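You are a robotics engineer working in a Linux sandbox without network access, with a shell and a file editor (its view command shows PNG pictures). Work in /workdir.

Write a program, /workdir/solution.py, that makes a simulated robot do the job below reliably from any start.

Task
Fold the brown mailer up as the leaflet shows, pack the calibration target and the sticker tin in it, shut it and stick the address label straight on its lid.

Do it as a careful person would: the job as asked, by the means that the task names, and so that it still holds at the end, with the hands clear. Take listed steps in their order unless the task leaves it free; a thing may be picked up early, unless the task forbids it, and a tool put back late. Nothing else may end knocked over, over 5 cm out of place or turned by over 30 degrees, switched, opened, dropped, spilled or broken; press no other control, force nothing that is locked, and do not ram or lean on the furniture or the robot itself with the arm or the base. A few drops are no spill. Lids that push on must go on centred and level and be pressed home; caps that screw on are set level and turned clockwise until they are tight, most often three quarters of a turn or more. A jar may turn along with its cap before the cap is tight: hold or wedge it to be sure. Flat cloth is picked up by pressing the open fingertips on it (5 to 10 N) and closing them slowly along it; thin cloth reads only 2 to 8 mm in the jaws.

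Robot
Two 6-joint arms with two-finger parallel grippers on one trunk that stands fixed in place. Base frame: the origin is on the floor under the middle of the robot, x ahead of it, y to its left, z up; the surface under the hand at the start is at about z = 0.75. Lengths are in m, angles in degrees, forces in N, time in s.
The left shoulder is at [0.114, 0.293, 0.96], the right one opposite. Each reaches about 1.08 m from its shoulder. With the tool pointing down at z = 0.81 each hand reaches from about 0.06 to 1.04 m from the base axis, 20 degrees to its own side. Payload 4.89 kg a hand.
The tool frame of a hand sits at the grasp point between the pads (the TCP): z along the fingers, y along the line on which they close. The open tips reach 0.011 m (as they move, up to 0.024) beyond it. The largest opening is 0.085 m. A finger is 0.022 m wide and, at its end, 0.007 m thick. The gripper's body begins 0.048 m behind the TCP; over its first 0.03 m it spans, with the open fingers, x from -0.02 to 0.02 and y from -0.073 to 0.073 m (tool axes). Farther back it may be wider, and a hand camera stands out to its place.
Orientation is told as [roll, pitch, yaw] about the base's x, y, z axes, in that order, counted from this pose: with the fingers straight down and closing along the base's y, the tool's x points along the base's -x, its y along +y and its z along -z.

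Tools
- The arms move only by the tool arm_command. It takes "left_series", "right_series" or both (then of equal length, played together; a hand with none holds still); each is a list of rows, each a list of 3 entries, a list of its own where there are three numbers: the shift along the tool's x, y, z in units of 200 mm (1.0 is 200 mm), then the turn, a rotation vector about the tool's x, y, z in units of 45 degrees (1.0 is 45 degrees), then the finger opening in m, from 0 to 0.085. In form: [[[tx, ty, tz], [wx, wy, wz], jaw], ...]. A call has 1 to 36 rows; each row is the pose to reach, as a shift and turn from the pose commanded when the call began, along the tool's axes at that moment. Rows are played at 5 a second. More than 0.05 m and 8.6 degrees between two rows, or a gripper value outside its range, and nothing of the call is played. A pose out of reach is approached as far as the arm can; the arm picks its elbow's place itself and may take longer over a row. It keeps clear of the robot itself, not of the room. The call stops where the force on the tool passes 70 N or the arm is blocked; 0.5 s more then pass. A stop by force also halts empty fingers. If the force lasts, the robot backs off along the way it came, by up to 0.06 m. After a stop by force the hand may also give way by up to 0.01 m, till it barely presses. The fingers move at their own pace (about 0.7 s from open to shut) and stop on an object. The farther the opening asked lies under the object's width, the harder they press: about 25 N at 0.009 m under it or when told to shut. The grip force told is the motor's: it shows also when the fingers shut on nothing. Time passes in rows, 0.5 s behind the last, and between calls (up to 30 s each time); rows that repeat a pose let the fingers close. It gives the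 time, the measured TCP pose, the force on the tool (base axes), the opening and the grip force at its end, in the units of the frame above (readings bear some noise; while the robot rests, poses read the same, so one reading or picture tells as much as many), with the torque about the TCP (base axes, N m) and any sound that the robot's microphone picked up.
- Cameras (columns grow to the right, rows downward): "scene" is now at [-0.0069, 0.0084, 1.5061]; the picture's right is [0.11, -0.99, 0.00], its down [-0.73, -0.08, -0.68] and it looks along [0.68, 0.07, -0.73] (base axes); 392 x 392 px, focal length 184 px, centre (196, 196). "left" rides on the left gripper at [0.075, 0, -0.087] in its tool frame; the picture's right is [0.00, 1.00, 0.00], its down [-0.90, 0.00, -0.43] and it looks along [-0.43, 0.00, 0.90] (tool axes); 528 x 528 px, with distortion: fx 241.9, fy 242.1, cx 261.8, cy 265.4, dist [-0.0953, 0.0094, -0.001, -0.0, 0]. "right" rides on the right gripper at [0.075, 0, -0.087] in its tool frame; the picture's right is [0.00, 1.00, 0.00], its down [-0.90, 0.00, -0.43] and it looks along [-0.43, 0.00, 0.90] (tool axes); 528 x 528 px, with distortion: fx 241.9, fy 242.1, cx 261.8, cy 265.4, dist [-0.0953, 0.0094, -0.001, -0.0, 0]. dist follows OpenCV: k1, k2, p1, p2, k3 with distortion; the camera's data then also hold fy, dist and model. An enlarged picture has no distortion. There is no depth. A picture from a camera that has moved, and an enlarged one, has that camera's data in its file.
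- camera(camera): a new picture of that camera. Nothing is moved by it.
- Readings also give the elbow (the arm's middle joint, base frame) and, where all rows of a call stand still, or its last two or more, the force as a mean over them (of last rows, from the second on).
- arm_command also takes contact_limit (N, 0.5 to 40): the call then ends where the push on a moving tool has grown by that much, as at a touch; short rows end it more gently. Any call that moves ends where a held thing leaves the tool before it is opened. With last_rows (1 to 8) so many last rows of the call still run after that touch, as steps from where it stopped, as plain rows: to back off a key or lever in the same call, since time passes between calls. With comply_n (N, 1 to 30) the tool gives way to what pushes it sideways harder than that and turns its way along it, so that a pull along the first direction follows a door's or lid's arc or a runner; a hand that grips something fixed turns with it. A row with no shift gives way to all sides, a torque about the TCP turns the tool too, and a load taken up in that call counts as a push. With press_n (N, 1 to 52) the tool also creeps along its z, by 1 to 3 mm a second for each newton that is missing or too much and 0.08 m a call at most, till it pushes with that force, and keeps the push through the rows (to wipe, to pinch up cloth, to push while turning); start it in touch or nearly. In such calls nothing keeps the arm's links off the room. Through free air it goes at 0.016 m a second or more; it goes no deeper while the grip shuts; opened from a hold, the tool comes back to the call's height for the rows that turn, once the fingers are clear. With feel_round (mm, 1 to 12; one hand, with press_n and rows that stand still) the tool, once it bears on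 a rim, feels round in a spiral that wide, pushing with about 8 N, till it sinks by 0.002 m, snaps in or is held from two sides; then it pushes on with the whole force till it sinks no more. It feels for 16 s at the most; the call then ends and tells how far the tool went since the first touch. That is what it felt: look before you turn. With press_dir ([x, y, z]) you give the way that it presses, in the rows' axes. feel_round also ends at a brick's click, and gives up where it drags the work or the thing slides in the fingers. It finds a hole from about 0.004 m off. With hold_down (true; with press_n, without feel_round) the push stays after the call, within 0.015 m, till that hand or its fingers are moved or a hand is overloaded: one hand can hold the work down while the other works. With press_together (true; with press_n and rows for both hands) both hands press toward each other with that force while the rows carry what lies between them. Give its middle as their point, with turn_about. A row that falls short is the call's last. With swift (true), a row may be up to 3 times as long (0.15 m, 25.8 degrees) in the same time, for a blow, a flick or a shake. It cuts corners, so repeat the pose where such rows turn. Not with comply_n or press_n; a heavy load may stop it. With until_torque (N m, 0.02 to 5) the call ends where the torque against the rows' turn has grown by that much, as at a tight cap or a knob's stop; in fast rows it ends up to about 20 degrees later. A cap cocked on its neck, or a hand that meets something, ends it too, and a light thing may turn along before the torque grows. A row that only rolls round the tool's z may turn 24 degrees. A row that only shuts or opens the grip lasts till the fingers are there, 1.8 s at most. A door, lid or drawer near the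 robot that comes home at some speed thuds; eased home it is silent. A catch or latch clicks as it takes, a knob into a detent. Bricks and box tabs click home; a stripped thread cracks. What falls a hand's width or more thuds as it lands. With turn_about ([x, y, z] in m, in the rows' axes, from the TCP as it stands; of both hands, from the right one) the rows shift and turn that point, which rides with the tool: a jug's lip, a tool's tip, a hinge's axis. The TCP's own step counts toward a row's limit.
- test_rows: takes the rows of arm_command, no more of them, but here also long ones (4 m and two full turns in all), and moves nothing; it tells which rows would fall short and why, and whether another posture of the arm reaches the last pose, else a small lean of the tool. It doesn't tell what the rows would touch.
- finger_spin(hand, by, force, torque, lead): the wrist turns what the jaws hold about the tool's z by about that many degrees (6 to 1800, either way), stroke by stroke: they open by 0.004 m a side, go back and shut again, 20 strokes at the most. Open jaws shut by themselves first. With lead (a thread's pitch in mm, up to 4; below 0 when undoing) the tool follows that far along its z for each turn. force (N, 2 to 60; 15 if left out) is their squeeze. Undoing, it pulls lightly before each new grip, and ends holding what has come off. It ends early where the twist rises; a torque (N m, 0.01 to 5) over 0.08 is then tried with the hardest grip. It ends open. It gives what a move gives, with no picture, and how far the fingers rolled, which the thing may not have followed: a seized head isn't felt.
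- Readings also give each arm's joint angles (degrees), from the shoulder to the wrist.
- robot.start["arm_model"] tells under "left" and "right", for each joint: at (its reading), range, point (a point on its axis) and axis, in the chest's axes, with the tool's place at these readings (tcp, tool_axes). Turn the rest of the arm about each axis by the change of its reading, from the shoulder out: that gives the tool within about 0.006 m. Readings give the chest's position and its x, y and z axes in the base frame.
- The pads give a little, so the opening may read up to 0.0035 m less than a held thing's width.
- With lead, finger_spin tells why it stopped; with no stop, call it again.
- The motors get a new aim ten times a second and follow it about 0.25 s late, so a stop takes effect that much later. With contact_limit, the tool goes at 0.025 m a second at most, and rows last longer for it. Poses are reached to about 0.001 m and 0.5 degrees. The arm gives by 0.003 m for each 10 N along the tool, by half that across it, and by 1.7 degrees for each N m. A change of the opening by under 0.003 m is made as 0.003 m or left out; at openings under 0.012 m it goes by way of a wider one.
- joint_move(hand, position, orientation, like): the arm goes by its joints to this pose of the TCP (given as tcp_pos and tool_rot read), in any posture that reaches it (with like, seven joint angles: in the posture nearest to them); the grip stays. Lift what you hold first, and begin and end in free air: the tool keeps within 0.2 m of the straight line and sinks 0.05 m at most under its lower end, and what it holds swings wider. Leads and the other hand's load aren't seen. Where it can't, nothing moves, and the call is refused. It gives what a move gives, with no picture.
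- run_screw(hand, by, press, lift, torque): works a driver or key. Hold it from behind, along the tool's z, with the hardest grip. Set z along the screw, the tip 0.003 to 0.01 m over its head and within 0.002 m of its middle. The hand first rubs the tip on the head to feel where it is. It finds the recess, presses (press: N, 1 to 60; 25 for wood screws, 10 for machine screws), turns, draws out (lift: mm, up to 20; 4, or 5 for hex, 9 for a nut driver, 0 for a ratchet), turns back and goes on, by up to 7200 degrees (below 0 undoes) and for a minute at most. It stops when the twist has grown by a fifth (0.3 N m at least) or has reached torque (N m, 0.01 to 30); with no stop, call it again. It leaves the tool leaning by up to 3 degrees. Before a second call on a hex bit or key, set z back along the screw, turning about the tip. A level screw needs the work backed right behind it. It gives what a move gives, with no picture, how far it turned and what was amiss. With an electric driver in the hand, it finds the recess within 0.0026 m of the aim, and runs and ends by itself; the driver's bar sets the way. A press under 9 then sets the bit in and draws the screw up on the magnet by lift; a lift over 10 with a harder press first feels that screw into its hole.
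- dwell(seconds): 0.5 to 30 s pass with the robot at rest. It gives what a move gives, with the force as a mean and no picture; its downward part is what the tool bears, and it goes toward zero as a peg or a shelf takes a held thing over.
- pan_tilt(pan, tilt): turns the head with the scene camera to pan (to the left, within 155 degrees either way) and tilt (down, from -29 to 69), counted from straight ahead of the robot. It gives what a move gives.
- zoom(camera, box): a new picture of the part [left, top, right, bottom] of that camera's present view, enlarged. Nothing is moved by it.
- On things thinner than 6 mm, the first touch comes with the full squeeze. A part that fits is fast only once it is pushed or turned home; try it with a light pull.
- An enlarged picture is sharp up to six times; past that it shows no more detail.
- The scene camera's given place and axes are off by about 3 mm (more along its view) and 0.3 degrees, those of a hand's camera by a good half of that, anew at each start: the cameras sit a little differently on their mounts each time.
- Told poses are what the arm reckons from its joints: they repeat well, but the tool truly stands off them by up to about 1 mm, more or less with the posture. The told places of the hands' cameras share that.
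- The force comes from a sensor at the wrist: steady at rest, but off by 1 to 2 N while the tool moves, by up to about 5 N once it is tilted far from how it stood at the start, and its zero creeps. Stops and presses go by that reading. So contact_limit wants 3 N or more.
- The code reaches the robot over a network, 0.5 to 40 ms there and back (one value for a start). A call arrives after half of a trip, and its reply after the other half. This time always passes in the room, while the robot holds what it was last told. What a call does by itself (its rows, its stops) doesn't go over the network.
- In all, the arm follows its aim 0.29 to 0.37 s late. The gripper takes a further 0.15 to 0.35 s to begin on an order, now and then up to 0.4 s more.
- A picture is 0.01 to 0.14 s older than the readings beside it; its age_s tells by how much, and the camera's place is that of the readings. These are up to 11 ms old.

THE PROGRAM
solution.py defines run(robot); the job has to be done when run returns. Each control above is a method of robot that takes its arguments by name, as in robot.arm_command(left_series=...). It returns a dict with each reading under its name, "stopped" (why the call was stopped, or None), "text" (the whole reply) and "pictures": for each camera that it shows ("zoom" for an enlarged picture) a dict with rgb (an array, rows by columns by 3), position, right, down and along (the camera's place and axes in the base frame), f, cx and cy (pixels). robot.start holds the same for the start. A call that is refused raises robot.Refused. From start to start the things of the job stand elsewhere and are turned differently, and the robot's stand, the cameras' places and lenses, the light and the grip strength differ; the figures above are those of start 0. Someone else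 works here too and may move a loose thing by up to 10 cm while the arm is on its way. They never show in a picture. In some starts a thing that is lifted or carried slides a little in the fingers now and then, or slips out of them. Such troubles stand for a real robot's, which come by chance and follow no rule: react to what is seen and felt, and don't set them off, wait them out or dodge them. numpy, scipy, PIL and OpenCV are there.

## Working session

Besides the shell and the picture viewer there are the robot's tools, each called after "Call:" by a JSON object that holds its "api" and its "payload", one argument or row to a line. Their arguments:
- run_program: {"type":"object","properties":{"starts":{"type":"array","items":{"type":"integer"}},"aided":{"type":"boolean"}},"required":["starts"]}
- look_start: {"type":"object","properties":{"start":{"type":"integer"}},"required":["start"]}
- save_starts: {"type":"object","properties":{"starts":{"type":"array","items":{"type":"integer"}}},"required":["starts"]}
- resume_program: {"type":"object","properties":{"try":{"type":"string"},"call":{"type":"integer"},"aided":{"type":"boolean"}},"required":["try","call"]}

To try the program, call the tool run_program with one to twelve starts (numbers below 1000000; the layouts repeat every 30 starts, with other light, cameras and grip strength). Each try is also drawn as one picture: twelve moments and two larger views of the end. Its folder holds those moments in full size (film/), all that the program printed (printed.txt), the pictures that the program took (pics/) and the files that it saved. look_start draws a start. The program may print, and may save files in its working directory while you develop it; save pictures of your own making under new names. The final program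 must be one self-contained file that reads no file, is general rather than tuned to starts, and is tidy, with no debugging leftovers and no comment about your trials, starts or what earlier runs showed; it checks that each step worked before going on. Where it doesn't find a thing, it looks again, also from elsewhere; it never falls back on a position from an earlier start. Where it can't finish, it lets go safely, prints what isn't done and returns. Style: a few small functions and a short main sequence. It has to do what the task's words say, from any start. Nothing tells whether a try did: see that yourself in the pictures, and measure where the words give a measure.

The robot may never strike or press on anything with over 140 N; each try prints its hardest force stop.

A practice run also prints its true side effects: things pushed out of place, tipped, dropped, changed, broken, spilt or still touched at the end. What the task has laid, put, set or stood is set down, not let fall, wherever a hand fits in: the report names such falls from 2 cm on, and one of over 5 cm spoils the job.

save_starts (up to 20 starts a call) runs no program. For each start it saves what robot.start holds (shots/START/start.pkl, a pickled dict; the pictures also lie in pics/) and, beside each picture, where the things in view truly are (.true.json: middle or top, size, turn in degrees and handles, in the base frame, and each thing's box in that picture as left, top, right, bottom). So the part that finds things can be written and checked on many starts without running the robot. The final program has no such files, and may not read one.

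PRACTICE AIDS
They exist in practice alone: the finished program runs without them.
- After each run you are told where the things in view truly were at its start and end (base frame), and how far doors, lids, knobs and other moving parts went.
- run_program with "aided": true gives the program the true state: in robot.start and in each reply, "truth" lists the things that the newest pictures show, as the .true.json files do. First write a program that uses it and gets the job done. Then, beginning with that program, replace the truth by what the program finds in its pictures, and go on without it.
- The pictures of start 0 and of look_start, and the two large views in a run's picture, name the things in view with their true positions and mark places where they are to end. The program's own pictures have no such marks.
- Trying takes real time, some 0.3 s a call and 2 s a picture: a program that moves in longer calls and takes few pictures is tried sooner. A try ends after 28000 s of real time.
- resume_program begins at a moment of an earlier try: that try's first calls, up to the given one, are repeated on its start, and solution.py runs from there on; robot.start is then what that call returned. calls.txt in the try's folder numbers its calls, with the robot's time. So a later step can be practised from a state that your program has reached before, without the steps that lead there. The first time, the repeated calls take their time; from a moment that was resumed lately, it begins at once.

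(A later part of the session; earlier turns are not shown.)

```bash
cd /workdir; cat src/a_geo.py src/c_arms.py
```

```text
"""Fold the mailer, pack it, shut it and label it.

Lengths are in mm and angles in degrees. In the mailer's own frame u runs to the right along its
long side, v towards the lid and w up from the table.
"""
import re
from collections import namedtuple
from contextlib import suppress

import cv2
import numpy as np
from scipy.ndimage import map_coordinates
from scipy.optimize import least_squares
from scipy.spatial.transform import Rotation

TABLE = 750.0
U, V, W = np.eye(3)
SIDE = {'left': -1, 'right': 1}
OTHER = {'left': 'right', 'right': 'left'}
DOWN = np.diag([-1.0, 1.0, -1.0])
TIP = np.array([(x, y, z) for a, b, z in ((11, 7, 0), (7, 12.5, -6)) for x in (-a, a) for y in (-b, b)])

Pose = namedtuple('Pose', 'p R jaw')


class Failed(Exception):
    """A step did not work."""


def require(condition, trouble):
    if not condition:
        raise Failed(trouble)


# ---------------------------------------------------------------- geometry

def sin(angle):
    return np.sin(np.radians(angle))


def cos(angle):
    return np.cos(np.radians(angle))


def wrap(angle, period=360):
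    return (angle + period / 2) % period - period / 2


def ramp(x, start, end):
    return np.clip((x - start) / (end - start), 0, 1)


def turn(axis, angle):
    return cv2.Rodrigues(np.radians(angle) * np.asarray(axis, float))[0]


def pointing(z, camera):
    """Tool axes with the fingers along z and the camera on the given side."""
    z = z / np.linalg.norm(z)
    y = np.cross(z, camera)
    y /= np.linalg.norm(y)
    return np.column_stack([np.cross(y, z), y, z])


def lean(du=0, dv=0, camera=-V):
    """Tool axes pointing down, with the wrist leaning towards +u and +v by these angles."""
    return pointing(-np.array([sin(du) / cos(du), sin(dv) / cos(dv), 1]), camera)


def finger_reach(jaw):
    """How far the fingertips stand beyond the TCP at this opening."""
    return np.sqrt(57.5 ** 2 - (jaw / 2 - 5.5) ** 2) - 33.5


def against(point, push, R):
    """Where the middle of the shut fingertips is when their leading corner pushes on a point."""
    corners = TIP @ R.T
    lead = corners @ push
    weight = np.exp((lead - lead.max()) / 1.5)
    corner = weight @ corners / weight.sum()
    return np.asarray(point, float) - corner + push * (corner @ push - lead.max())


def shifted(pose, by, jaw=None):
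    return Pose(pose.p + by, pose.R, pose.jaw if jaw is None else jaw)


class Frame:
    """A place on the table and a turn about the vertical."""

    def __init__(self, x, y, yaw):
        self.x, self.y, self.yaw = x, y, yaw
        self.origin = np.array([x, y, TABLE])
        self.R = turn(W, yaw)

    def point(self, p):
        return self.origin + np.asarray(p, float) @ self.R.T

    def local(self, p):
        return (p - self.origin) @ self.R

    def moved(self, du=0, dv=0, dyaw=0):
        return Frame(*self.point((du, dv, 0))[:2], self.yaw + dyaw)

    def pose(self, tip, R, jaw=0):
        """The pose that puts the fingertips here."""
        R = self.R @ R
        return Pose(self.point(tip) - R[:, 2] * finger_reach(jaw), R, jaw)


# ---------------------------------------------------------------- shapes, as lists of convex solids

def prism(outline, bottom, top):
    return np.array([(u, v, w) for w in (bottom, top) for u, v in outline], float)


def rectangle(u0, u1, v0, v1):
    return [(u0, v0), (u1, v0), (u1, v1), (u0, v1)]


def cuboid(length, width, bottom, top):
    return [prism(rectangle(-length / 2, length / 2, -width / 2, width / 2), bottom, top)]


def mailer_panels():
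    """For each panel: the panel it hangs on, a point on its crease, the crease's axis, its outline."""
    ear = [(85, 54), (128.5, 54), (131.5, 57), (131.5, 91), (107, 105), (85, 106.5)]
    wing = [(76.8, 112), (92, 115.5), (103, 123), (115, 137), (125, 155), (125.3, 183.5), (76.8, 201)]
    tuck = [(72.5, 209.3), (72.5, 240), (66, 254), (53, 259.5)]
    panels = {'base': (None, None, None, rectangle(-88.3, 88.3, -51.5, 51.5)),
              'front': ('base', -51.5 * V, -U, rectangle(-85, 85, -108.8, -51.5)),
              'back': ('base', 51.5 * V, U, rectangle(-85, 85, 51.5, 109.5)),
              'lid': ('back', 109.5 * V, U, rectangle(-76.8, 76.8, 109.5, 209.3)),
              'tuck': ('lid', 209.3 * V, U, tuck + [(-u, v) for u, v in tuck[::-1]])}
    sided = {'front ear': ('front', [(u, -v) for u, v in ear]), 'back ear': ('back', ear), 'wing': ('lid', wing),
             'outer': ('base', rectangle(88.3, 146.3, -52.7, 52.7)),
             'top': ('{} outer', rectangle(146.3, 153.1, -49, 49)),
             'inner': ('{} top', [(153.1, -49), (207.8, -45.8), (207.8, 45.8), (153.1, 49)])}
    for hand, s in SIDE.items():
        for name, (parent, shape) in sided.items():
            panels[f'{hand} {name}'] = (parent.format(hand), s * shape[0][0] * U, -s * V,
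                                        [(s * u, v) for u, v in shape])
    return {name: (*panel[:3], prism(panel[3], 0, 3)) for name, panel in panels.items()}


PANELS = mailer_panels()


def mailer_shape(folds):
    """The mailer with its creases bent by these angles."""
    placed, solids = {'base': (np.eye(3), np.zeros(3))}, []
    for name, (parent, crease, axis, solid) in PANELS.items():
        if parent:
            (R, t), bend, pivot = placed[parent], turn(axis, folds.get(name, 0)), crease + 1.5 * W
            placed[name] = R @ bend, t + R @ (pivot - bend @ pivot)
        solids.append(solid @ placed[name][0].T + placed[name][1])
    return solids


def ears(hand):
    return {f'{hand} front ear': 90, f'{hand} back ear': 90}


def side_wall(hand):
    return {f'{hand} outer': 90, f'{hand} top': 90, f'{hand} inner': 90}


SQUARES = [(8 * i - 32, 8 * j - 20, (i + j) % 2 == 0) for i in range(8) for j in range(5)]


def checker_shape(height):
    return [prism(rectangle(u, u + 8, v, v + 8), height, height) for u, v, dark in SQUARES if dark]


def gripper_shape(pose):
    gap, tip = pose.jaw / 2, finger_reach(pose.jaw)
    fingers = [np.vstack([prism(rectangle(-14, 14, s * (gap - 3), s * (gap + 16)), tip + 3, tip - 30),
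                          prism(rectangle(-22, 22, s * 10, s * 78), -60, -70)]) for s in (-1, 1)]
    return [solid @ pose.R.T + pose.p for solid in fingers + cuboid(44, 60, -40, -70)]


# ---------------------------------------------------------------- the robot

class Arms:
    """Moves the hands through poses of the base frame and keeps the latest readings."""

    def __init__(self, robot):
        self.robot, self.state, self.clicked, self.trail = robot, dict(robot.start), set(), []
        self.aim = {hand: self.pose(hand) for hand in SIDE}
        self.mounts, self.whites = {hand: np.zeros(6) for hand in SIDE}, {}

    def pose(self, hand):
        R = Rotation.from_euler('xyz', self.state[f'{hand}_tool_rot'], degrees=True).as_matrix() @ DOWN
        jaw = np.clip(self.state[f'{hand}_width'] * 1000, 0, 85)
        return Pose(np.array(self.state[f'{hand}_tcp_pos']) * 1000, R, jaw)

    def tip(self, hand):
        pose = self.pose(hand)
        return pose.p + pose.R[:, 2] * finger_reach(pose.jaw)

    def force(self, hand):
        return np.array(self.state[f'{hand}_wrist_force'])

    def pinches_card(self, hand):
        return 1.5 < self.pose(hand).jaw < 5

    def wait(self, seconds):
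        self.state.update(self.robot.dwell(seconds=seconds))

    def resync(self, hand):
        self.aim[hand] = self.pose(hand)._replace(jaw=self.aim[hand].jaw)

    def look(self, *hands):
        """Let these hands, which must be in free air, come to rest and take their pictures."""
        self.wait(0.5)
        for hand in hands:
            self.resync(hand)
        views = [View(hand, self.robot.camera(camera=hand)['pictures'][hand], self.mounts[hand], self.whites.get(hand),
                      [self.pose(h) for h in SIDE]) for hand in hands]
        self.whites = {**{view.name: view.white for view in views}, **self.whites}
        return views

    def rows(self, hand, way, step):
        rows, last = [], self.aim[hand]
        for pose in way:
            spin = Rotation.from_matrix(last.R.T @ pose.R).as_rotvec(degrees=True)
            count = max(1, int(np.ceil(max(np.linalg.norm(pose.p - last.p) / step, np.linalg.norm(spin) / 8) - 1e-6)))
            rows += [Pose(last.p + (pose.p - last.p) * t, last.R @ turn(spin, t), pose.jaw)
                     for t in np.arange(1, count + 1) / count]
            last = pose
        return rows

    def play(self, rows, **options):
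        """Play up to 36 rows; return how many are done with and whether a touch ended them."""
        for hand, poses in rows.items():
            p, R, _ = self.aim[hand]
            options[f'{hand}_series'] = [[((pose.p - p) @ R / 200).tolist(),
                                          (Rotation.from_matrix(R.T @ pose.R).as_rotvec(degrees=True) / 45).tolist(),
                                          float(pose.jaw) / 1000] for pose in poses]
        reply = self.robot.arm_command(**options)
        self.state.update(reply)
        if 'click' in reply['text']:
            self.clicked.update(rows)
        stop = reply['stopped'] or ('a pose is out of reach' if 'out of reach' in reply['text'] else '')
        row = re.search(r'in row (\d+)', stop)
        done = int(row[1]) - 1 if row else len(poses)
        self.trail += [{**self.aim, **{hand: rows[hand][k] for hand in rows}} for k in range(done)]
        for hand, poses in rows.items():
            self.aim[hand] = poses[-1]
            if stop:
                self.resync(hand)
        touched = 'contact_limit' in options and 'force' in stop
        require(not stop or touched or 'held thing' in stop, f'the arm was stopped ({stop})')
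        return done, touched

    def go(self, ways, step=40, **options):
        """Take each hand through its poses; return whether a touch ended the move."""
        rows = {hand: self.rows(hand, way, step) for hand, way in ways.items()}
        count, done, touched = max(map(len, rows.values())), 0, False
        rows = {hand: poses + poses[-1:] * (count - len(poses)) for hand, poses in rows.items()}
        while done < count and not touched:
            played, touched = self.play({hand: poses[done:done + 36] for hand, poses in rows.items()}, **options)
            done += played
        return touched

    def move(self, hand, *way, **options):
        return self.go({hand: way}, **options)

    def attempt(self, step, *args):
        """Do a step; if it fails, take both hands back the way they came. Return whether it went through."""
        self.trail = [dict(self.aim)]
        try:
            step(self, *args)
            return True
        except Failed as trouble:
            print(f'Backing out because {trouble}.')
            self.go({hand: [aims[hand] for aims in self.trail[::-1]] for hand in SIDE})
            return False

    def hold_down(self, hand, f, u, v, R, force):
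        """Pin the card lying here to the table with the shut fingertips."""
        w = 3 - (TIP @ R.T)[:, 2].min()
        self.move(hand, f.pose((u, v, w + 30), R), f.pose((u, v, w + 3), R))
        self.move(hand, f.pose((u, v, w - 8), R), step=4, contact_limit=6)
        aim = self.aim[hand]
        z = aim.R[:, 2]
        self.move(hand, *[shifted(aim, -0.2 * force * z[2] * z * (1, 1, 0))] * 5,
                  press_n=force, hold_down=True, press_dir=(-aim.R[2]).tolist())
        give = aim.R @ ((0.15, 0.15, 0.3) * (self.force(hand) @ aim.R))
        self.aim[hand] = aim._replace(p=self.pose(hand).p - give)
        require(self.force(hand)[2] > force / 2, 'the hand does not pin the card')
```

```bash
cd /workdir; cat src/b_vis.py src/d_place.py
```

```text
# ---------------------------------------------------------------- seeing

def card_cue(r, g, b):
    return ramp((r - b) / (r + b + 0.05), 0.05, 0.19)


def tin_cue(r, g, b):
    return ramp((b - g) / (b + g + 0.05), 0.12, 0.24)


def board_cue(r, g, b):
    return ramp(g, 0.8, 0.55) * ramp(b - r, -0.06, 0.0)


def dark_cue(r, g, b):
    return ramp(np.maximum(r, b), 0.75, 0.35)


def ink_cue(r, g, b):
    return ramp(np.log(g + 0.02), -0.4, -1.2)


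def white_cue(r, g, b):
    return ramp(np.minimum(r, b), 0.45, 0.85)


class View:
    """A picture freed of distortion and colour cast, with the place of its camera."""

    def __init__(self, name, picture, mount, white, hands):
        self.name, self.mount = name, mount
        self.eye = np.array(picture['position']) * 1000
        self.axes = np.array([picture['right'], picture['down'], picture['along']])
        self.K = np.array([[picture['f'], 0, picture['cx'] - 0.5],
                           [0, picture.get('fy', picture['f']), picture['cy'] - 0.5], [0, 0, 1]])
        rgb = np.dstack([picture['rgb'], np.ones(picture['rgb'].shape[:2])]).astype(np.float32)
        if 'dist' in picture:
            rgb = cv2.undistort(rgb, self.K, np.array(picture['dist'], float))
        self.size = rgb.shape[:2]
        self.clear = (rgb[..., 3] > 0.99) * (1 - self.cover([s for h in hands for s in gripper_shape(h)]))
        self.rgb = cv2.GaussianBlur(rgb[..., :3], (0, 0), 0.7)
        table = self.table_colour()
        self.white = table if white is None else white * np.clip(table[2] / white[2], 0.8, 1.3)
        self.rgb /= self.white

    def pixel(self, points, mount=None):
        mount = self.mount if mount is None else mount
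        q = ((points - self.eye) @ self.axes.T - mount[:3]) @ turn(mount[3:], 1) @ self.K.T
        return q[..., :2] / np.maximum(q[..., 2:], 10)

    def cover(self, solids):
        mask = np.zeros(self.size, np.uint8)
        for solid in solids:
            hull = cv2.convexHull(np.clip(self.pixel(solid) * 8, -1e5, 1e5).astype(np.int32))
            cv2.fillConvexPoly(mask, hull, 1, shift=3)
        return mask.astype(np.float32)

    def table_colour(self):
        work_area = prism(rectangle(400, 950, -500, 600), TABLE, TABLE)
        colours = self.rgb[self.cover([work_area]) * self.clear > 0]
        require(len(colours) > 100, 'the camera does not see the table')
        low, high = np.percentile(colours[:, 2], (75, 92))
        return np.median(colours[(colours[:, 2] >= low) & (colours[:, 2] <= high)], axis=0)

    def cue(self, kind):
        return kind(*self.rgb.transpose(2, 0, 1)).astype(np.float32)

    def outline(self, solids, spacing=4):
        """Points on the silhouette, as weights on the solids' corners, and their outward normals."""
        corners = np.vstack(solids)
        pixels, unit, first, weights, normals = self.pixel(corners), np.eye(len(corners)), 0, [], []
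        for solid in solids:
            hull = first + cv2.convexHull(pixels[first:first + len(solid)].astype(np.float32), returnPoints=False)[:, 0]
            first += len(solid)
            for a, b in zip(hull, np.roll(hull, -1)):
                along = pixels[b] - pixels[a]
                count = int(min(np.hypot(*along), 400) / spacing)
                for t in (np.arange(count) + 0.5) / max(count, 1):
                    weights.append(unit[a] * (1 - t) + unit[b] * t)
                    normals.append(np.array([along[1], -along[0]]) / np.hypot(*along))
        weights, normals = np.reshape(weights, (-1, len(corners))), np.reshape(normals, (-1, 2))
        outer = sample(self.cover(solids), self.pixel(weights @ corners) + 2.5 * normals) < 0.3
        return weights[outer], normals[outer]

    def edges(self, cue, pixels, normals, reach):
        """How far along each normal the cue ends, and whether that stretch is in clear view."""
        offsets = np.arange(-reach - 1, reach + 2)
        path = pixels[:, None] + offsets[:, None] * normals[:, None]
        profile = sample(self.cue(cue), path)
        fall = np.maximum(profile[:, :-2] - profile[:, 2:], 0)
        offsets = offsets[1:-1]
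        best = (fall * (1 - 0.4 * np.abs(offsets) / reach)).argmax(axis=1)
        peak = fall * (np.abs(offsets - offsets[best, None]) <= 2)
        found = peak.sum(axis=1) > 0.9
        offset = np.where(found, peak @ offsets / (peak.sum(axis=1) + 1e-9), np.nan)
        return offset, sample(self.clear, path).min(axis=1) > 0.9


def sample(image, pixels):
    """The image's values at these pixels; zero outside it."""
    return map_coordinates(image, [pixels[..., 1], pixels[..., 0]], order=1)


Sighting = namedtuple('Sighting', 'frame folds support')
REACHES, PRIOR_WEIGHT = (10, 6, 4, 3), 8


def search(views, cue, solids, around, reach, yaws, pitch):
    """The frame, out of a grid of them, in which the shape's outline best follows the cue."""
    steps = np.arange(-reach, reach + 1, pitch)
    shifts = np.array([(x, y, 0) for x in steps for y in steps])
    score = np.zeros((len(yaws), len(shifts)))
    for view in views:
        blur = max(0.5 * pitch * view.K[0, 0] / np.linalg.norm(view.eye - around.origin), 1)
        image = cv2.GaussianBlur((view.cue(cue) - 0.5) * view.clear, (0, 0), blur)
        for k, yaw in enumerate(yaws):
            placed = [Frame(around.x, around.y, yaw).point(solid) for solid in solids]
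            weights, normals = view.outline(placed, spacing=max(4, 3 * blur))
            pixels = view.pixel((weights @ np.vstack(placed))[None] + shifts[:, None])
            step = 2 * blur * normals
            score[k] += (sample(image, pixels - step) - sample(image, pixels + step)).sum(axis=1) / (len(normals) + 5)
    k, best = np.unravel_index(score.argmax(), score.shape)
    return Frame(*(around.origin + shifts[best])[:2], yaws[k])


def refine(views, cue, shape, frame, folds=(), loose=(), mounts=None, reaches=REACHES):
    """Fit the frame, the loose folds and, if given, the cameras' mounts to the cue's edges."""
    folds, cameras = dict(folds), list(mounts or ())
    first = np.array([frame.x, frame.y, frame.yaw, 0, *(folds[n] for n in loose), *np.zeros(6 * len(cameras))])
    spread = np.array([60, 60, 20, 1, *[15] * len(loose), *[1, 1, 1, 0.1, 0.1, 0.1] * len(cameras)])
    leeway = np.array([np.inf] * 4 + [18] * len(loose) + [np.inf] * 6 * len(cameras))

    def solids(x):
        return [Frame(*x[:3]).point(solid) for solid in shape({**folds, **dict(zip(loose, x[4:]))})]

    def mount(x, view):
        changes = dict(zip(cameras, x[4 + len(loose):].reshape(-1, 6)))
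        return view.mount + changes.get(view.name, 0)

    def misses(x):
        corners = np.vstack(solids(x))
        return np.concatenate([((view.pixel(weights @ corners, mount(x, view)) - edge) * normals).sum(axis=1) + x[3]
                               for view, weights, normals, edge in matches])

    def costs(x):
        return np.concatenate([misses(x), np.tile((x - first) / spread, PRIOR_WEIGHT)])

    x = first
    for reach in reaches:
        matches, expected, placed = [], 0, solids(x)
        for view in views:
            weights, normals = view.outline(placed)
            pixels = view.pixel(weights @ np.vstack(placed), mount(x, view))
            offset, clear = view.edges(cue, pixels, normals, reach)
            use = clear & np.isfinite(offset)
            matches.append((view, weights[use], normals[use], (pixels + offset[:, None] * normals)[use]))
            expected += clear.sum()
        x = least_squares(costs, x, bounds=(first - leeway, first + leeway), loss='cauchy', f_scale=reach / 4,
                          x_scale=spread, max_nfev=8).x
    support = (np.abs(misses(x)) < 1.5).sum() / (expected + 5)
    if mounts:
        mounts.update({view.name: mount(x, view) for view in views})
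    return Sighting(Frame(*x[:3]), {**folds, **dict(zip(loose, x[4:]))}, support)


def find_edge(views):
    """The table's front edge, as a frame whose u runs along it; None if it is not seen."""
    xs, slopes, ys = np.arange(330, 680.0), np.arange(-8, 8, 0.2), np.arange(-400, 501, 20.0)
    score = np.zeros((len(slopes), len(xs) - 6))
    for view in views:
        for k, slope in enumerate(slopes):
            line = np.stack(np.broadcast_arrays(xs[:, None] - ys * sin(slope) / cos(slope), ys, TABLE), axis=-1)
            light, clear = (sample(image, view.pixel(line)) for image in (view.rgb[..., 1], view.clear))
            score[k] += (np.tanh((light[6:] - light[:-6]) * 2) * clear[6:] * clear[:-6]).sum(axis=1)
    k, best = np.unravel_index(score.argmax(), score.shape)
    return Frame(xs[best + 3], 0, slopes[k] - 90) if score.max() > 5 else None


# ---------------------------------------------------------------- finding things

Block = namedtuple('Block', 'frame length width height')
Bench = namedtuple('Bench', 'edge board feeder')


def clearance(points, blocks):
    """How far each point is from the nearest block; negative inside one."""
    gaps = []
    for frame, length, width, height in blocks:
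        beyond = np.abs(frame.local(points)) - (length / 2, width / 2, 0)
        beyond[..., 2] = np.where(points[..., 2] > TABLE, beyond[..., 2] - height, -1e3)
        gaps.append(np.linalg.norm(np.maximum(beyond, 0), axis=-1) + np.minimum(beyond.max(axis=-1), 0))
    return np.min(gaps, axis=0)


def obstacles(bench):
    """The board, the things on it, the feeder and its label."""
    return [Block(bench.board, 150, 190, 8), Block(bench.board, 100, 150, 25), Block(bench.feeder, 120, 118, 75),
            Block(bench.feeder.moved(0, -61), 72, 46, 76)]


def apart(a, b):
    """How far two frames differ, with a degree counted as 2 mm."""
    return max(np.hypot(a.x - b.x, a.y - b.y), 2 * abs(wrap(a.yaw - b.yaw)))


def best_of(sightings):
    return max(sightings, key=lambda seen: seen.support)


def locate(views, cue, solids, near, reach, yaws, pitch, reaches=REACHES):
    return refine(views, cue, lambda _: solids, search(views, cue, solids, near, reach, yaws, pitch), reaches=reaches)


def overhead(place, distance, jaw=0, aside=0):
    """A pose for looking down at this place; it leans back where the place is far away."""
    R = lean(0, -20 * ramp(place.x, 600, 850))
    return Frame(place.x, place.y, -90).pose(aside * U - distance * R[:, 2], R, jaw)


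def find_feeder(views, near, reach):
    """The feeder, turned so that its label sticks out towards -v; None if it is not seen."""
    seen = locate(views, dark_cue, cuboid(120, 118, 0, 75), near, reach, range(0, 90, 9), 12)
    sides = [seen.frame.moved(dyaw=90 * k) for k in range(4)]
    patch = prism(rectangle(-25, 25, -50, -43), 75, 75)
    light = [sum(sample(view.rgb[..., 1] * view.clear, view.pixel(side.point(patch))).mean() for view in views)
             for side in sides]
    return sides[np.argmax(light)] if seen.support > 0.3 else None


def survey(arms):
    """Find the table's edge, the board, the feeder and the flat mailer, and calibrate the hand cameras on it."""
    middle = Frame(660, 60, -90)
    for v, w in ((0, 370), (70, 420), (-70, 330)):
        arms.go({hand: [middle.pose((s * 200, v, w), lean())] for hand, s in SIDE.items()})
        views = arms.look(*SIDE)
        blank = locate(views, card_cue, mailer_shape({}), middle, 210, range(0, 360, 6), 14)
        board = locate(views, board_cue, cuboid(150, 190, 0, 8), middle.moved(-330, 30), 200, range(0, 180, 9), 14)
        feeder = find_feeder(views, middle.moved(330, 10), 190)
        if blank.support < 0.6 or board.support < 0.5 or not feeder:
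            continue
        over = Frame(min(blank.frame.moved(0, 50).x, 700), blank.frame.moved(0, 50).y, -90)
        arms.go({hand: [over.pose((s * 115, 0, 300), lean(camera=s * U))] for hand, s in SIDE.items()})
        views, mounts = views + arms.look(*SIDE), dict(arms.mounts)
        blank = refine(views, card_cue, mailer_shape, blank.frame, mounts=mounts)
        for view in views:
            view.mount = mounts[view.name]
        edge = find_edge(views)
        if blank.support > 0.7 and edge:
            arms.mounts = mounts
            return Bench(edge, board.frame, feeder), blank.frame
    raise Failed("the mailer, the kitting board, the label feeder or the table's edge is not in sight")


def sight_mailer(views, near, folds, reach=120):
    loose = [name for name in ('front', 'back', 'lid') if folds.get(name, 90) < 90]
    seen = refine(views, card_cue, mailer_shape, near, folds, loose)
    if seen.support < 0.7:
        yaws = near.yaw + np.arange(-0.35 * reach, 0.35 * reach + 1, 6)
        found = search(views, card_cue, mailer_shape(folds), near, reach, yaws, 8)
        seen = best_of([seen, refine(views, card_cue, mailer_shape, found, folds, loose)])
    return seen


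def misfit(views, f, folds):
    """By how many pixels the mailer's silhouette with these folds differs from the card in the pictures."""
    solids = [f.point(solid) for solid in mailer_shape(folds)]
    return sum((np.abs(view.cover(solids) - view.cue(card_cue)) * view.clear).sum() for view in views)


class Mailer:
    """Where the mailer was last seen, the station where it is worked on, and the folds that it has by now."""

    def __init__(self, arms, bench, frame):
        self.arms, self.bench, self.frame, self.station = arms, bench, frame, choose_station(bench)
        self.folds, self.views = {}, []

    def find(self, hands=tuple(SIDE), change=()):
        """Look at it from above with these hands; return whether its folds show this change."""
        for distance, reach in ((240, 120), (330, 240)):
            self.arms.go({hand: [overhead(self.frame, distance, aside=SIDE[hand] * 150)] for hand in hands})
            views = self.arms.look(*hands)
            seen = sight_mailer(views, self.frame, {**self.folds, **dict(change)}, reach)
            if change and seen.support < 0.7:
                seen = best_of([seen, sight_mailer(views, self.frame, self.folds, reach)])
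            if seen.support > 0.55:
                self.frame, self.views = seen.frame, views
                return all(misfit(views, seen.frame, {**seen.folds, name: change[name]})
                           < misfit(views, seen.frame, {**seen.folds, name: self.folds.get(name, 0)}) + 200
                           for name in change)
        raise Failed('the mailer is not in sight, or not folded as it should be by now')

    def place(self):
        """Bring it to its station, unless it is there: slid while it is flat, later on led by its front wall."""
        for _ in range(8):
            u, v, _ = self.station.local(self.frame.origin)
            if abs(u) < 15 and -8 < v < 20 and abs(wrap(self.frame.yaw - self.station.yaw)) < 7:
                return
            if not self.folds:
                self.arms.attempt(slide_to_station, self)
            elif self.arms.attempt(hold_front_wall, self.frame, self.station, 'left'):
                self.frame = self.station
            self.find(['right'] if self.folds else SIDE)
        raise Failed("the mailer does not get to the table's edge")

    def fold(self, change, step, *args):
        """Repeat a step until it has gone through and is seen to have made this change."""
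        for _ in range(3):
            self.place()
            went_through = self.arms.attempt(step, self.frame, *args)
            if self.find(change=change) and went_through:
                self.folds.update(change)
                return
        raise Failed(f'a step has failed three times ({", ".join(change)})')


# ---------------------------------------------------------------- sliding the flat mailer to the table's edge

def rim_points(solids, count):
    """Points along the lower and upper rims of prisms."""
    rims = [rim for solid in solids for rim in np.split(solid, 2)]
    return np.vstack([np.linspace(rim, np.roll(rim, 1, axis=0), count, endpoint=False).reshape(-1, 3) for rim in rims])


BLANK_RIM = rim_points([solid for name, solid in zip(PANELS, mailer_shape({})) if name not in ('base', 'back')], 4)
BLANK_RIM = BLANK_RIM[BLANK_RIM[:, 2] == 0]
HAND_ROOM = np.vstack([np.linspace((s * 150, 70, 10), (s * u, v, w), 12) for s in (-1, 1)
                       for u, v, w in ((240, 50, 15), (256, 75, 55), (300, 20, 70), (335, -10, 70))]
                      + [np.linspace((-150, 200, 55), (-295, 225, 70), 8)])


def choose_station(bench):
    """The place for folding: the front wall overhangs the edge, with room for the flaps and the hands."""
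    def merit(f):
        room = clearance(f.point(np.vstack([BLANK_RIM, HAND_ROOM])), obstacles(bench)).min()
        return min(room, 25) - abs(f.y - 60) / 25

    return max((bench.edge.moved(u, 22) for u in range(-220, 121, 5)), key=merit)


def plan_slide(start, goal, bench):
    """Frames that take the flat mailer to the goal, past the obstacles; the last stretch runs straight in."""
    near, swing = goal.moved(0, 25), wrap(goal.yaw - start.yaw)
    count = int(max(np.hypot(near.x - start.x, near.y - start.y) / 10, abs(swing) / 3.5)) + 5
    straight = np.linspace((start.x, start.y, start.yaw), (near.x, near.y, start.yaw + swing), count)
    detours = sin(np.outer(np.linspace(0, 180, count), (1, 2, 3, 4)))

    def costs(x):
        way = straight + detours @ x.reshape(-1, 3)
        frames = [Frame(*place) for place in way]
        rim = np.array([f.point(BLANK_RIM) for f in frames])
        depth = bench.edge.local(np.array([f.origin for f in frames]))[:, 1]
        pinch = np.maximum(15 - clearance(rim, obstacles(bench)), 0)
        return np.concatenate([(np.diff(way, axis=0) * (1, 1, 2.5)).ravel(), 2 * np.linalg.norm(pinch, axis=1),
                               0.3 * np.maximum(165 * ramp(np.abs(way[:, 2] - way[-1, 2]), 10, 70) - depth, 0),
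                               np.maximum(bench.edge.local(rim)[..., 1].max(axis=1) - 460, 0)])

    way = straight + detours @ least_squares(costs, np.zeros(12), max_nfev=20).x.reshape(-1, 3)
    return [Frame(*place) for place in way] + [goal.moved(0, v) for v in (15, 5, -2)]


def cage_pose(f, hand, cage, gap, w):
    """A fingertip in the corner between an ear and a side flap; two opposite corners cage the mailer."""
    swap, diagonal = cage
    su, sv = SIDE[hand] * swap, SIDE[hand] * swap * diagonal
    return f.pose((su * (144.1 + gap), sv * (64 + gap), w + 1.9), lean(-7 * su, -7 * sv, -swap * (V + diagonal * U)))


def cage_span(way, cage, bench):
    """For how many frames of the way this cage keeps the arms uncrossed and the fingers clear; and how near it lies."""
    tips = np.array([[cage_pose(f, hand, cage, 8, 0).p * (1, 1, 0) + TABLE * W for hand in SIDE] for f in way])
    board, _, *feeder = obstacles(bench)
    fine = ((tips[:, 0, 1] - tips[:, 1, 1] > 90)
            & (clearance(tips, [board]) > 22).all(axis=1) & (clearance(tips, feeder) > 55).all(axis=1))
    stretch = np.linalg.norm(tips[..., :2] - [(114, 293), (114, -293)], axis=-1).max(axis=1)
    return np.argmin([*(fine & (stretch < 850)), False]), -stretch[0]


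def slide_blank(arms, way, cage):
    """Push the flat mailer along the way, with the fingertips just off the table; return where it should now be."""
    def both(*places):
        return {hand: [cage_pose(f, hand, cage, gap, w) for f, gap, w in places] for hand in SIDE}

    arms.go(both((way[0], 8, 12)), step=25)
    if not arms.go(both((way[0], 8, 0.8)), step=3, contact_limit=5):
        arms.go(both((way[0], 4, 0.8), *[(f, 1.5, 0.8) for f in way + way[-1:]]), step=15, contact_limit=25)
    end = min(way, key=lambda f: sum(np.linalg.norm(pose.p - arms.pose(hand).p)
                                     for hand, (pose,) in both((f, 1.5, 0.8)).items()))
    arms.go(both((end, 5, 5), (end, 6, 110)))
    return end


def slide_to_station(arms, mailer):
    """Slide the flat mailer as far towards its station as one placing of the fingers allows."""
    f = mailer.frame
    way = plan_slide(f, mailer.station, mailer.bench)
    span, _, cage = max((*cage_span(way, (a, b), mailer.bench), (a, b)) for a in (-1, 1) for b in (-1, 1))
    require(span > 2, 'there is no room for the fingers beside the flat mailer')
    arms.go({hand: [cage_pose(f, hand, cage, 8, 130), cage_pose(f, hand, cage, 8, 70)] for hand in SIDE})
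    seen = sight_mailer(arms.look(*SIDE), f, {})
    require(seen.support > 0.4 and apart(seen.frame, f) < 7, 'the mailer is not where it was')
    mailer.frame = slide_blank(arms, way[:span], cage)
```

```bash
cd /workdir; cat src/e_fold.py src/f_pack.py src/g_shut.py
```

```text
# ---------------------------------------------------------------- folding the tray

def wall_push(f, R, crease, outward, angle, r):
    """Fingertips behind a wall that stands at this angle, r from its crease."""
    along, push = outward * cos(angle) + W * sin(angle), W * cos(angle) - outward * sin(angle)
    return f.pose(against(crease + along * r - 1.5 * push, push, R), R)


def raise_front_wall(arms, f):
    """Lift the overhanging front wall from below and overbend it, since it springs back."""
    R = lean(24, -24)

    def at(angle, r=None):
        r = r or 48 + 11 * ramp(angle, 40, -9) + 6 * ramp(angle, 40, 130)
        return wall_push(f, R, np.array([25, -51.5, 1.5]), -V, angle, r)

    arms.go({'left': [f.pose((15, 28, 90), lean(0, 25))],
             'right': [f.pose((32, -135, 60), R), f.pose((32, -120, -19), R)]})
    arms.hold_down('left', f, 15, 28, lean(0, 25), 25)
    arms.move('right', *map(at, [*range(-9, 130, 6), 132]), *[shifted(at(132), -W * d) for d in (5, 10, 14, 17, 19)])
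    arms.wait(8)
    arms.move('right', *[at(a, 43) for a in (135, 120, 100, 80, 65)], f.pose((45, -85, 90), R))
    arms.move('left', f.pose((15, 35, 40), lean(0, 25)), f.pose((-30, 45, 110), lean(0, 15)))


def crease_back_wall(arms, f):
    """Pin the back wall and tip the base up by the front wall; once the base is down again, the lid stands off the table."""
    def grip(tip, jaw=0, r=9):
        angle = min(tip + 85, 125)
        along = W * sin(angle) - V * cos(angle)
        crease = np.array([45, 51.5 - 103 * cos(tip), 1.5 + 103 * sin(tip)])
        return f.pose(crease + along * r, pointing(-along * cos(20) - U * sin(20), U), jaw)

    R, base_down = lean(-25, 25, -U), [grip(tip, 70) for tip in range(40, -1, -8)]
    arms.go({'left': [f.pose((-45, 96, 60), R)], 'right': [grip(40, 70, 85)]})
    arms.hold_down('left', f, -45, 96, R, 15)
    for _ in range(3):
        arms.move('right', grip(40, 70, 85), *base_down, *[grip(0)] * 5)
        require(arms.pinches_card('right'), 'the front wall does not stand')
        arms.move('right', *map(grip, range(5, 86, 5)))
        arms.wait(5)
        if arms.pinches_card('right'):
            arms.move('right', *map(grip, range(80, 39, -5)))
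            break
        arms.move('right', grip(85, 70, 85))
    arms.go({'right': base_down[:1] * 4, 'left': [f.pose((-60, 110, 40), R), f.pose((-190, 190, 100), lean(-45, 0, -U))]})
    arms.move('right', *base_down, base_down[-1], grip(0, 70, 85))


def raise_back_wall(arms, f):
    """Lift the back wall by its lid, then overbend it."""
    def at(angle, r):
        k = ramp(angle, 50, 120)
        return wall_push(f, lean(20 * k - 45, 20 * k, -U), np.array([35 * k - 55, 51.5, 1.5]), V, angle, r)

    R, aside = lean(25, 0, U), lean(-45, 0, -U)
    arms.go({'left': [f.pose((-150, 222, 60), aside), at(17, 180)], 'right': [f.pose((150, -20, 100), R)]})
    arms.hold_down('right', f, 160, 5, R, 25)
    arms.move('left', *[at(a, 180) for a in range(24, 123, 6)])
    arms.move('left', at(125, 150), at(127, 110), at(128, 75), at(131, 50), step=20)
    arms.move('left', *[at(a, 33 / cos(180 - a)) for a in (136, 141, 146, 151, 156, 160)])
    arms.wait(8)
    arms.move('left', at(138, 46), at(126, 60), at(122, 120), *[at(a, 180) for a in (115, 105, 97, 89, 81, 73)],
              f.pose((-190, 150, 160), aside))
    arms.move('right', f.pose((160, 5, 40), R), f.pose((150, -50, 100), R))


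def wall_pinch(f, hand, w, jaw, v=-51.5):
    s = SIDE[hand]
    return f.pose((s * (50 + 0.27 * (w - 25)), v, w), lean(s * 15, 0, s * U), jaw)


def hold_front_wall(arms, f, station, hand, *steps):
    """The other hand sets the front wall upright and the mailer on its station, and holds on during the steps."""
    holder = OTHER[hand]
    arms.move(holder, wall_pinch(f, holder, 95, 50, -58))
    arms.move(holder, wall_pinch(f, holder, 25, 50, -58), wall_pinch(f, holder, 25, 50),
              *[wall_pinch(f, holder, 25, 0)] * 3, step=25)
    require(arms.pinches_card(holder), 'the front wall is not in the fingers')
    arms.move(holder, wall_pinch(station, holder, 25, 0), step=10)
    require(arms.pinches_card(holder), 'the front wall has left the fingers')
    for step in steps:
        step(arms, station, hand)
    arms.move(holder, *[wall_pinch(station, holder, 25, 45)] * 2, wall_pinch(station, holder, 25, 45, -56),
              wall_pinch(station, holder, 100, 45, -56))


def flap_push(f, R, s, end, crease, angle):
    """Fingertips behind an upright flap on side s that is bent in by this angle from the front (-1) or back (1)."""
    along, push = s * U * cos(angle) - end * V * sin(angle), -s * U * sin(angle) - end * V * cos(angle)
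    tip = against(np.array(crease) + along * (38 - 4 * ramp(angle, 40, 110)) - 1.5 * push, push, R)
    return f.pose((*tip[:2], crease[2]), R)


def fold_ears(arms, f, hand):
    s = SIDE[hand]

    def at(end, angle, w=19):
        tilt = s * (1 - ramp(angle, 40, 110))
        return flap_push(f, lean(48 * tilt, -25) if end > 0 else lean(25 * tilt), s, end, (85 * s, 55 * end, w), angle)

    behind = [f.pose((s * 165, 90, 110), lean(s * 25, -20)), f.pose((s * 148, 90, 23), lean(s * 42, -25)), at(1, -22)]
    for end, way_in in ((1, behind), (-1, [at(-1, -25, 85), at(-1, -25)])):
        arms.move(hand, *way_in, *[at(end, a) for a in [*range(-10, 151, 10), *[160] * 9, 140, 120]], at(end, 120, 85))


def right_back_wall(arms, f, hand):
    """Push the back wall upright, so that its ears lie low enough for the side walls to close over them."""
    s = SIDE[hand]
    R = lean(s * 45, 20, s * U)
    arms.move(hand, f.pose((s * 185, 30, 130), lean(s * 30)),
              *[f.pose((s * u, v, 120), R) for u, v in ((165, 125), (105, 125), (105, 80))])
    arms.move(hand, *[f.pose((s * 105, 52, 120), R)] * 3, step=10)
    arms.move(hand, f.pose((s * 105, 75, 120), R), f.pose((s * 175, 85, 125), R),
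              f.pose((s * 185, 20, 120), lean(s * 30, -20)))


def raise_side_wall(arms, f, hand):
    """Get under the overhanging corner of the side flap, lift it and push its inner part over the ears."""
    s = SIDE[hand]
    R = lean(s * 42, -8 * ramp(f.x, 420, 500))

    def lift(angle):
        r = 113 - 18 * ramp(angle, 0, 85)
        return f.pose((s * (88.3 + r * cos(angle) + 12 * sin(angle)), 40 * ramp(angle, 20, 80) - 45,
                       1.5 + r * sin(angle) - 12 * cos(angle)), R)

    def over(u, w, tilt):
        tip = against((s * u, -5, w), -0.8 * s * U - 0.6 * W, lean(s * tilt, -8))
        return f.pose((tip[0], -5, tip[2]), lean(s * tilt, -8))

    arms.move(hand, f.pose((s * 205, -45, 110), R), f.pose((s * 230, -50, 20), R))
    arms.move(hand, f.pose((s * 230, -47, -20), R), f.pose((s * 203, -45, -20), R), step=20)
    arms.move(hand, *map(lift, [*range(0, 31, 5), *range(36, 91, 6)]))
    arms.move(hand, *[over(*a) for a in ((84, 92, 30), (74, 89, 18), (65, 82, 8), (58, 73, 0), (55, 66, 0))], step=8)


def lock_side_wall(arms, f, hand):
    """Roll the inner wall down between the open fingers, squeeze it to the outer one and press its tab home."""
    s, R = SIDE[hand], lean(0, -8)

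    def jaws(inner, outer, w, jaw=None):
        return f.pose((s * (inner + outer) / 2, -5, w), R, outer - inner if jaw is None else jaw)

    arms.move(hand, *[jaws(56, outer, 66) for outer in (66, 76, 86, 98, 98)])
    arms.move(hand, *[jaws(*a) for a in ((56, 98, 54), (56, 95, 43), (57, 93, 33), (58, 92, 24), (59, 91, 16))], step=5)
    for inner, w in ((63, 17), (68, 19), (73, 21), (77, 23)):
        arms.move(hand, *[jaws(inner, 90.5, w)] * 2)
    arms.move(hand, *[jaws(80, 89.8, 23, 0)] * 2)
    arms.move(hand, jaws(80, 89.8, 19, 0), step=1)
    arms.move(hand, *[jaws(70, 100, 19)] * 2)
    arms.move(hand, jaws(70, 100, 75), f.pose((s * 84, 0, 75), R), f.pose((s * 84, 0, 67), R))
    arms.move(hand, f.pose((s * 84, 0, 55), R), step=3, contact_limit=10)
    arms.move(hand, f.pose((s * 84, 0, 100), R))


def fold_tray(arms, mailer):
    mailer.find()
    mailer.fold({'front': 85}, raise_front_wall)
    mailer.fold({'back': 40, 'lid': 0}, crease_back_wall)
    mailer.fold({'back': 86}, raise_back_wall)
    for hand in SIDE:
        mailer.fold(ears(hand), hold_front_wall, mailer.station, hand, fold_ears)
    for hand, *first in (('right', right_back_wall), ('left',)):
        for _ in range(2):
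            if hand not in arms.clicked:
                mailer.fold(side_wall(hand), hold_front_wall, mailer.station, hand, *first, raise_side_wall, lock_side_wall)
    mailer.folds.update(front=90, back=90)
    mailer.station = mailer.station.moved(0, 53)


# ---------------------------------------------------------------- packing

Item = namedtuple('Item', 'name length width height cue slot')
TARGET = Item('calibration target', 80, 52, 16, ink_cue, -31)
TIN = Item('sticker tin', 70, 46, 17, tin_cue, 38)
GRIP = lean(0, -12)


def settle_checker(views, g, top):
    """The pattern looks much the same when turned or shifted by whole squares; take the placing that fits all of it."""
    centres, signs = zip(*[((u + 4, v + 4, top), 1 if dark else -1) for u, v, dark in SQUARES])
    images = [(view, -np.log(view.rgb[..., 1] + 0.05)) for view in views]
    placings = [g.moved(u, v, yaw) for u in range(-24, 25, 4) for v in range(-24, 25, 4) for yaw in range(0, 360, 90)]
    return max(placings, key=lambda p: sum(sample(image, view.pixel(p.point(centres))) @ signs for view, image in images))


def sight_item(views, item, floor, near, reach, least=0.5):
    """The item's frame, with u along its long side, if it lies within reach of this place."""
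    top = floor + item.height
    solids = checker_shape(top) if item is TARGET else cuboid(item.length - 1, item.width - 1, floor + 1, top - 1)
    seen = locate(views, item.cue, solids, near, reach, range(0, 180, 6), 4, (5, 4, 3))
    if item is TARGET:
        seen = refine(views, item.cue, lambda _: solids, settle_checker(views, seen.frame, top), reaches=(3, 3))
    return seen.frame if seen.support > least else None


def floor_under(place, bench):
    return 8 if clearance(place.origin + W, obstacles(bench)[:1]) < 0 else 0


def find_item(arms, item, places, bench):
    for place in places:
        arms.move('left', overhead(place, 200, 70))
        found = sight_item(arms.look('left'), item, floor_under(place, bench), place, 130)
        if found:
            return found
    raise Failed(f'the {item.name} is not in sight')


def holds(arms, item):
    return abs(arms.pose('left').jaw - item.width) < 4 and arms.state['left_grip_force'] > 5


def pick(arms, item, place, bench):
    """Look again from close by, then take the item by its long sides; return whether it is held."""
    def at(w, gap):
        g = Frame(place.x, place.y, wrap(place.yaw, 180) - 90)
        return g.pose((0, 0, floor + w), GRIP, item.width)._replace(jaw=item.width + gap)

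    floor = floor_under(place, bench)
    arms.move('left', at(120, 20), at(55, 20))
    place = sight_item(arms.look('left'), item, floor, place, 16)
    if not place:
        return False
    arms.move('left', at(32, 20))
    if not arms.move('left', at(5, 20), step=5, contact_limit=8):
        arms.move('left', *[at(5, -10)] * 3)
    arms.move('left', at(30, -10 if holds(arms, item) else 20))
    return holds(arms, item)


def put(arms, item, mailer):
    """Carry the held item low, see how it lies in the fingers and set it down; tilted, for the knuckles' sake."""
    def at(g, w, tilt=14):
        return g.pose((0, 0, w), turn(V, -tilt * np.sign(item.slot)) @ GRIP, item.width)._replace(jaw=item.width - 10)

    f, beside = mailer.frame, mailer.frame.moved(-160, -25)
    arms.move('left', at(beside.moved(-60), 45, 0), at(beside, 45, 0))
    seen = sight_item(arms.look('left'), item, 40, beside, 24, least=0.35) or beside
    mailer.find(['right'])
    require(holds(arms, item), f'the {item.name} has left the fingers')
    require(apart(f, mailer.frame) < 8, 'the mailer is not where it was')
    slot = mailer.frame.moved(item.slot, 5 - beside.local(seen.origin)[1])
    arms.move('left', at(beside, 90, 0), at(slot, 90), at(slot, 80))
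    require(not arms.move('left', at(slot, 28), step=5, contact_limit=6), f'the {item.name} has met something')
    arms.move('left', at(slot, 4), step=3, contact_limit=3)
    down = arms.aim['left']._replace(jaw=item.width + 6)
    arms.move('left', down, down, down, shifted(down, 20 * W), at(slot, 115)._replace(jaw=down.jaw))


def tip_back(arms, f, hand):
    """The hand on the front wall tips the mailer, so that what lies in it slides out of the tuck flap's way."""
    holder, pivot = OTHER[hand], f.point((0, 53, 0))
    p, R, jaw = arms.aim[holder]
    tips = [turn(f.R @ U, -angle) for angle in (*range(5, 36, 5), *[35] * 5, *range(30, -1, -5))]
    arms.move(holder, *[Pose(pivot + tip @ (p - pivot), tip @ R, jaw) for tip in tips])


def sight_inside(item, mailer):
    """The item's middle in the mailer's frame, if it lies in there."""
    mailer.find()
    seen = sight_item(mailer.views, item, 3, mailer.frame, 56)
    place = seen and mailer.frame.local(seen.origin)
    return place if seen and abs(place[0]) < 70 and abs(place[1]) < 40 else None


def pack(arms, item, mailer, bench):
    places = [bench.board, mailer.station.moved(-210, -25), *[bench.board.moved(u, v) for u in (-90, 90) for v in (-90, 90)]]
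    for _ in range(10):
        inside = None if holds(arms, item) else sight_inside(item, mailer)
        if inside is not None and inside[1] - item.length / 2 > -42:
            return
        mailer.place()
        if inside is not None:
            arms.attempt(hold_front_wall, mailer.frame, mailer.station, 'left', tip_back)
        elif holds(arms, item) or pick(arms, item, find_item(arms, item, places, bench), bench):
            arms.attempt(put, item, mailer)
    raise Failed(f'the {item.name} does not get into the mailer')


# ---------------------------------------------------------------- shutting the lid

def fold_wing(arms, f, hand):
    """One hand holds the lid's top while the other overbends a wing."""
    s, holder = SIDE[hand], OTHER[hand]

    def pinch(back, jaw):
        return f.pose((-s * (45 + back * sin(25)), 51.5, 145 + back * cos(25)), lean(-s * 25, 0, -s * U), jaw)

    def at(angle):
        return flap_push(f, lean(s * (48 - 36 * ramp(angle, 40, 110)), -25), s, 1, (76.8 * s, 51.5, 118), angle)

    R = lean(s * 48, -25)
    arms.go({holder: [pinch(90, 50)], hand: [f.pose((s * 175, 0, 150), R), f.pose((s * 170, 85, 125), R)]})
    arms.move(holder, pinch(0, 50), *[pinch(0, 0)] * 3, step=25)
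    require(arms.pinches_card(holder), 'the lid is not in the fingers')
    arms.move(hand, *map(at, [*range(-25, 160, 10), 163, 170]))
    arms.wait(3)
    arms.move(hand, *map(at, (150, 130, 110, 90, 70)), f.pose((s * 150, -10, 170), lean(s * 30, -15)))
    arms.move(holder, *[pinch(0, 45)] * 2, pinch(90, 45))


def tuck_axes(lid, tuck):
    """The tuck flap's crease, its direction and the way it is pushed in, at these folds."""
    angle = lid + tuck
    return (np.array([0, 51.5 - 99.8 * sin(lid), 59.5 + 99.8 * cos(lid)]),
            W * cos(angle) - V * sin(angle), -V * cos(angle) - W * sin(angle))


def backstop(f, v=53.5, w=42):
    R = lean(-55, 38)
    return f.pose(against((0, v, w), -V, R), R)


def crease_tuck(arms, f):
    """The left hand stands behind the mailer, where it stays, while the right one bends the tuck flap."""
    def grip(tuck, jaw=0, back=0):
        crease, along, _ = tuck_axes(0, tuck)
        z = -along * cos(30) - U * sin(30)
        return f.pose(crease + 15 * U + 22 * along - z * back, pointing(z, U), jaw)

    arms.go({'right': [grip(0, 50, 70)],
             'left': [f.pose((-170, 40, 170), lean(-30, 10)), f.pose((-120, 100, 110), lean(-50, 25)), backstop(f, 75, 50)]})
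    arms.go({'right': [grip(0, 50), *[grip(0)] * 3], 'left': [backstop(f)]}, step=25)
    require(arms.pinches_card('right'), 'the tuck flap is not in the fingers')
    arms.move('right', *map(grip, range(7, 85, 7)))
    arms.wait(4)
    require(arms.pinches_card('right'), 'the tuck flap has left the fingers')
    arms.move('right', grip(75), grip(65), *[grip(60, 30)] * 2, grip(60, 30, 50))


def close_lid(arms, f):
    """One finger on the tuck flap and one on the lid steer the flap in behind the front wall."""
    jaw = 40

    def straddle(lid, tuck, rise=0):
        crease, along, push = tuck_axes(lid, tuck)
        finger = 28 * along - 1.5 * push
        tilt = max(0, lid - np.degrees(np.arccos((1.5 - finger @ (V * cos(lid) + W * sin(lid))) / jaw)))
        return f.pose(crease + finger + (V * cos(tilt) + W * sin(tilt)) * jaw / 2 + W * rise, lean(0, -tilt, U), jaw)

    def press(lid):
        finger = np.array([0, 51.5, 59.5]) + 80 * (W * cos(lid) - V * sin(lid)) + 1.5 * (V * cos(lid) + W * sin(lid))
        return f.pose(finger - (V * cos(12) + W * sin(12)) * jaw / 2, lean(0, -12, U), jaw)

    crease_tuck(arms, f)
    arms.move('right', f.pose((30, -20, 235), lean(20, -35, U), jaw), straddle(0, 42, 30), straddle(0, 42))
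    arms.move('right', *[straddle(*a) for a in ((2, 60), (5, 75), (10, 87), (18, 94), (26, 99), (34, 105), (42, 111),
                                                (49, 117), (54, 120), (58, 121), (62, 120), (66, 115), (69, 109))], step=10)
    arms.move('right', *map(press, (71, 74, 77, 80, 83, 86, 88, 90)))
    arms.move('right', press(96), step=2, contact_limit=10)
    arms.wait(4)
    arms.move('right', press(80), press(60), step=10)
    arms.move('left', backstop(f, 80, 50), f.pose((-150, 100, 130), lean(-40, 20)))


def press_lid(arms, f, u, v, force):
    """Press on the lid here with the left fingertips; return the height at which they meet it."""
    R = lean(camera=-U)
    arms.move('left', f.pose((u, v, 110), R), f.pose((u, v, 76), R))
    arms.move('left', f.pose((u, v, 50), R), step=2, contact_limit=force)
    height = f.local(arms.tip('left'))[2]
    arms.move('left', f.pose((u, v, 76), R))
    return height


def shut(arms, mailer):
    for hand in ('right', 'left'):
        mailer.fold({f'{hand} wing': 92}, fold_wing, hand)
    mailer.fold({'lid': 91, 'tuck': 90}, close_lid)
    require(press_lid(arms, mailer.frame, 0, -35, 10) < 63, 'the lid does not go home')
    arms.move('left', overhead(mailer.frame, 240, aside=-150))
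```

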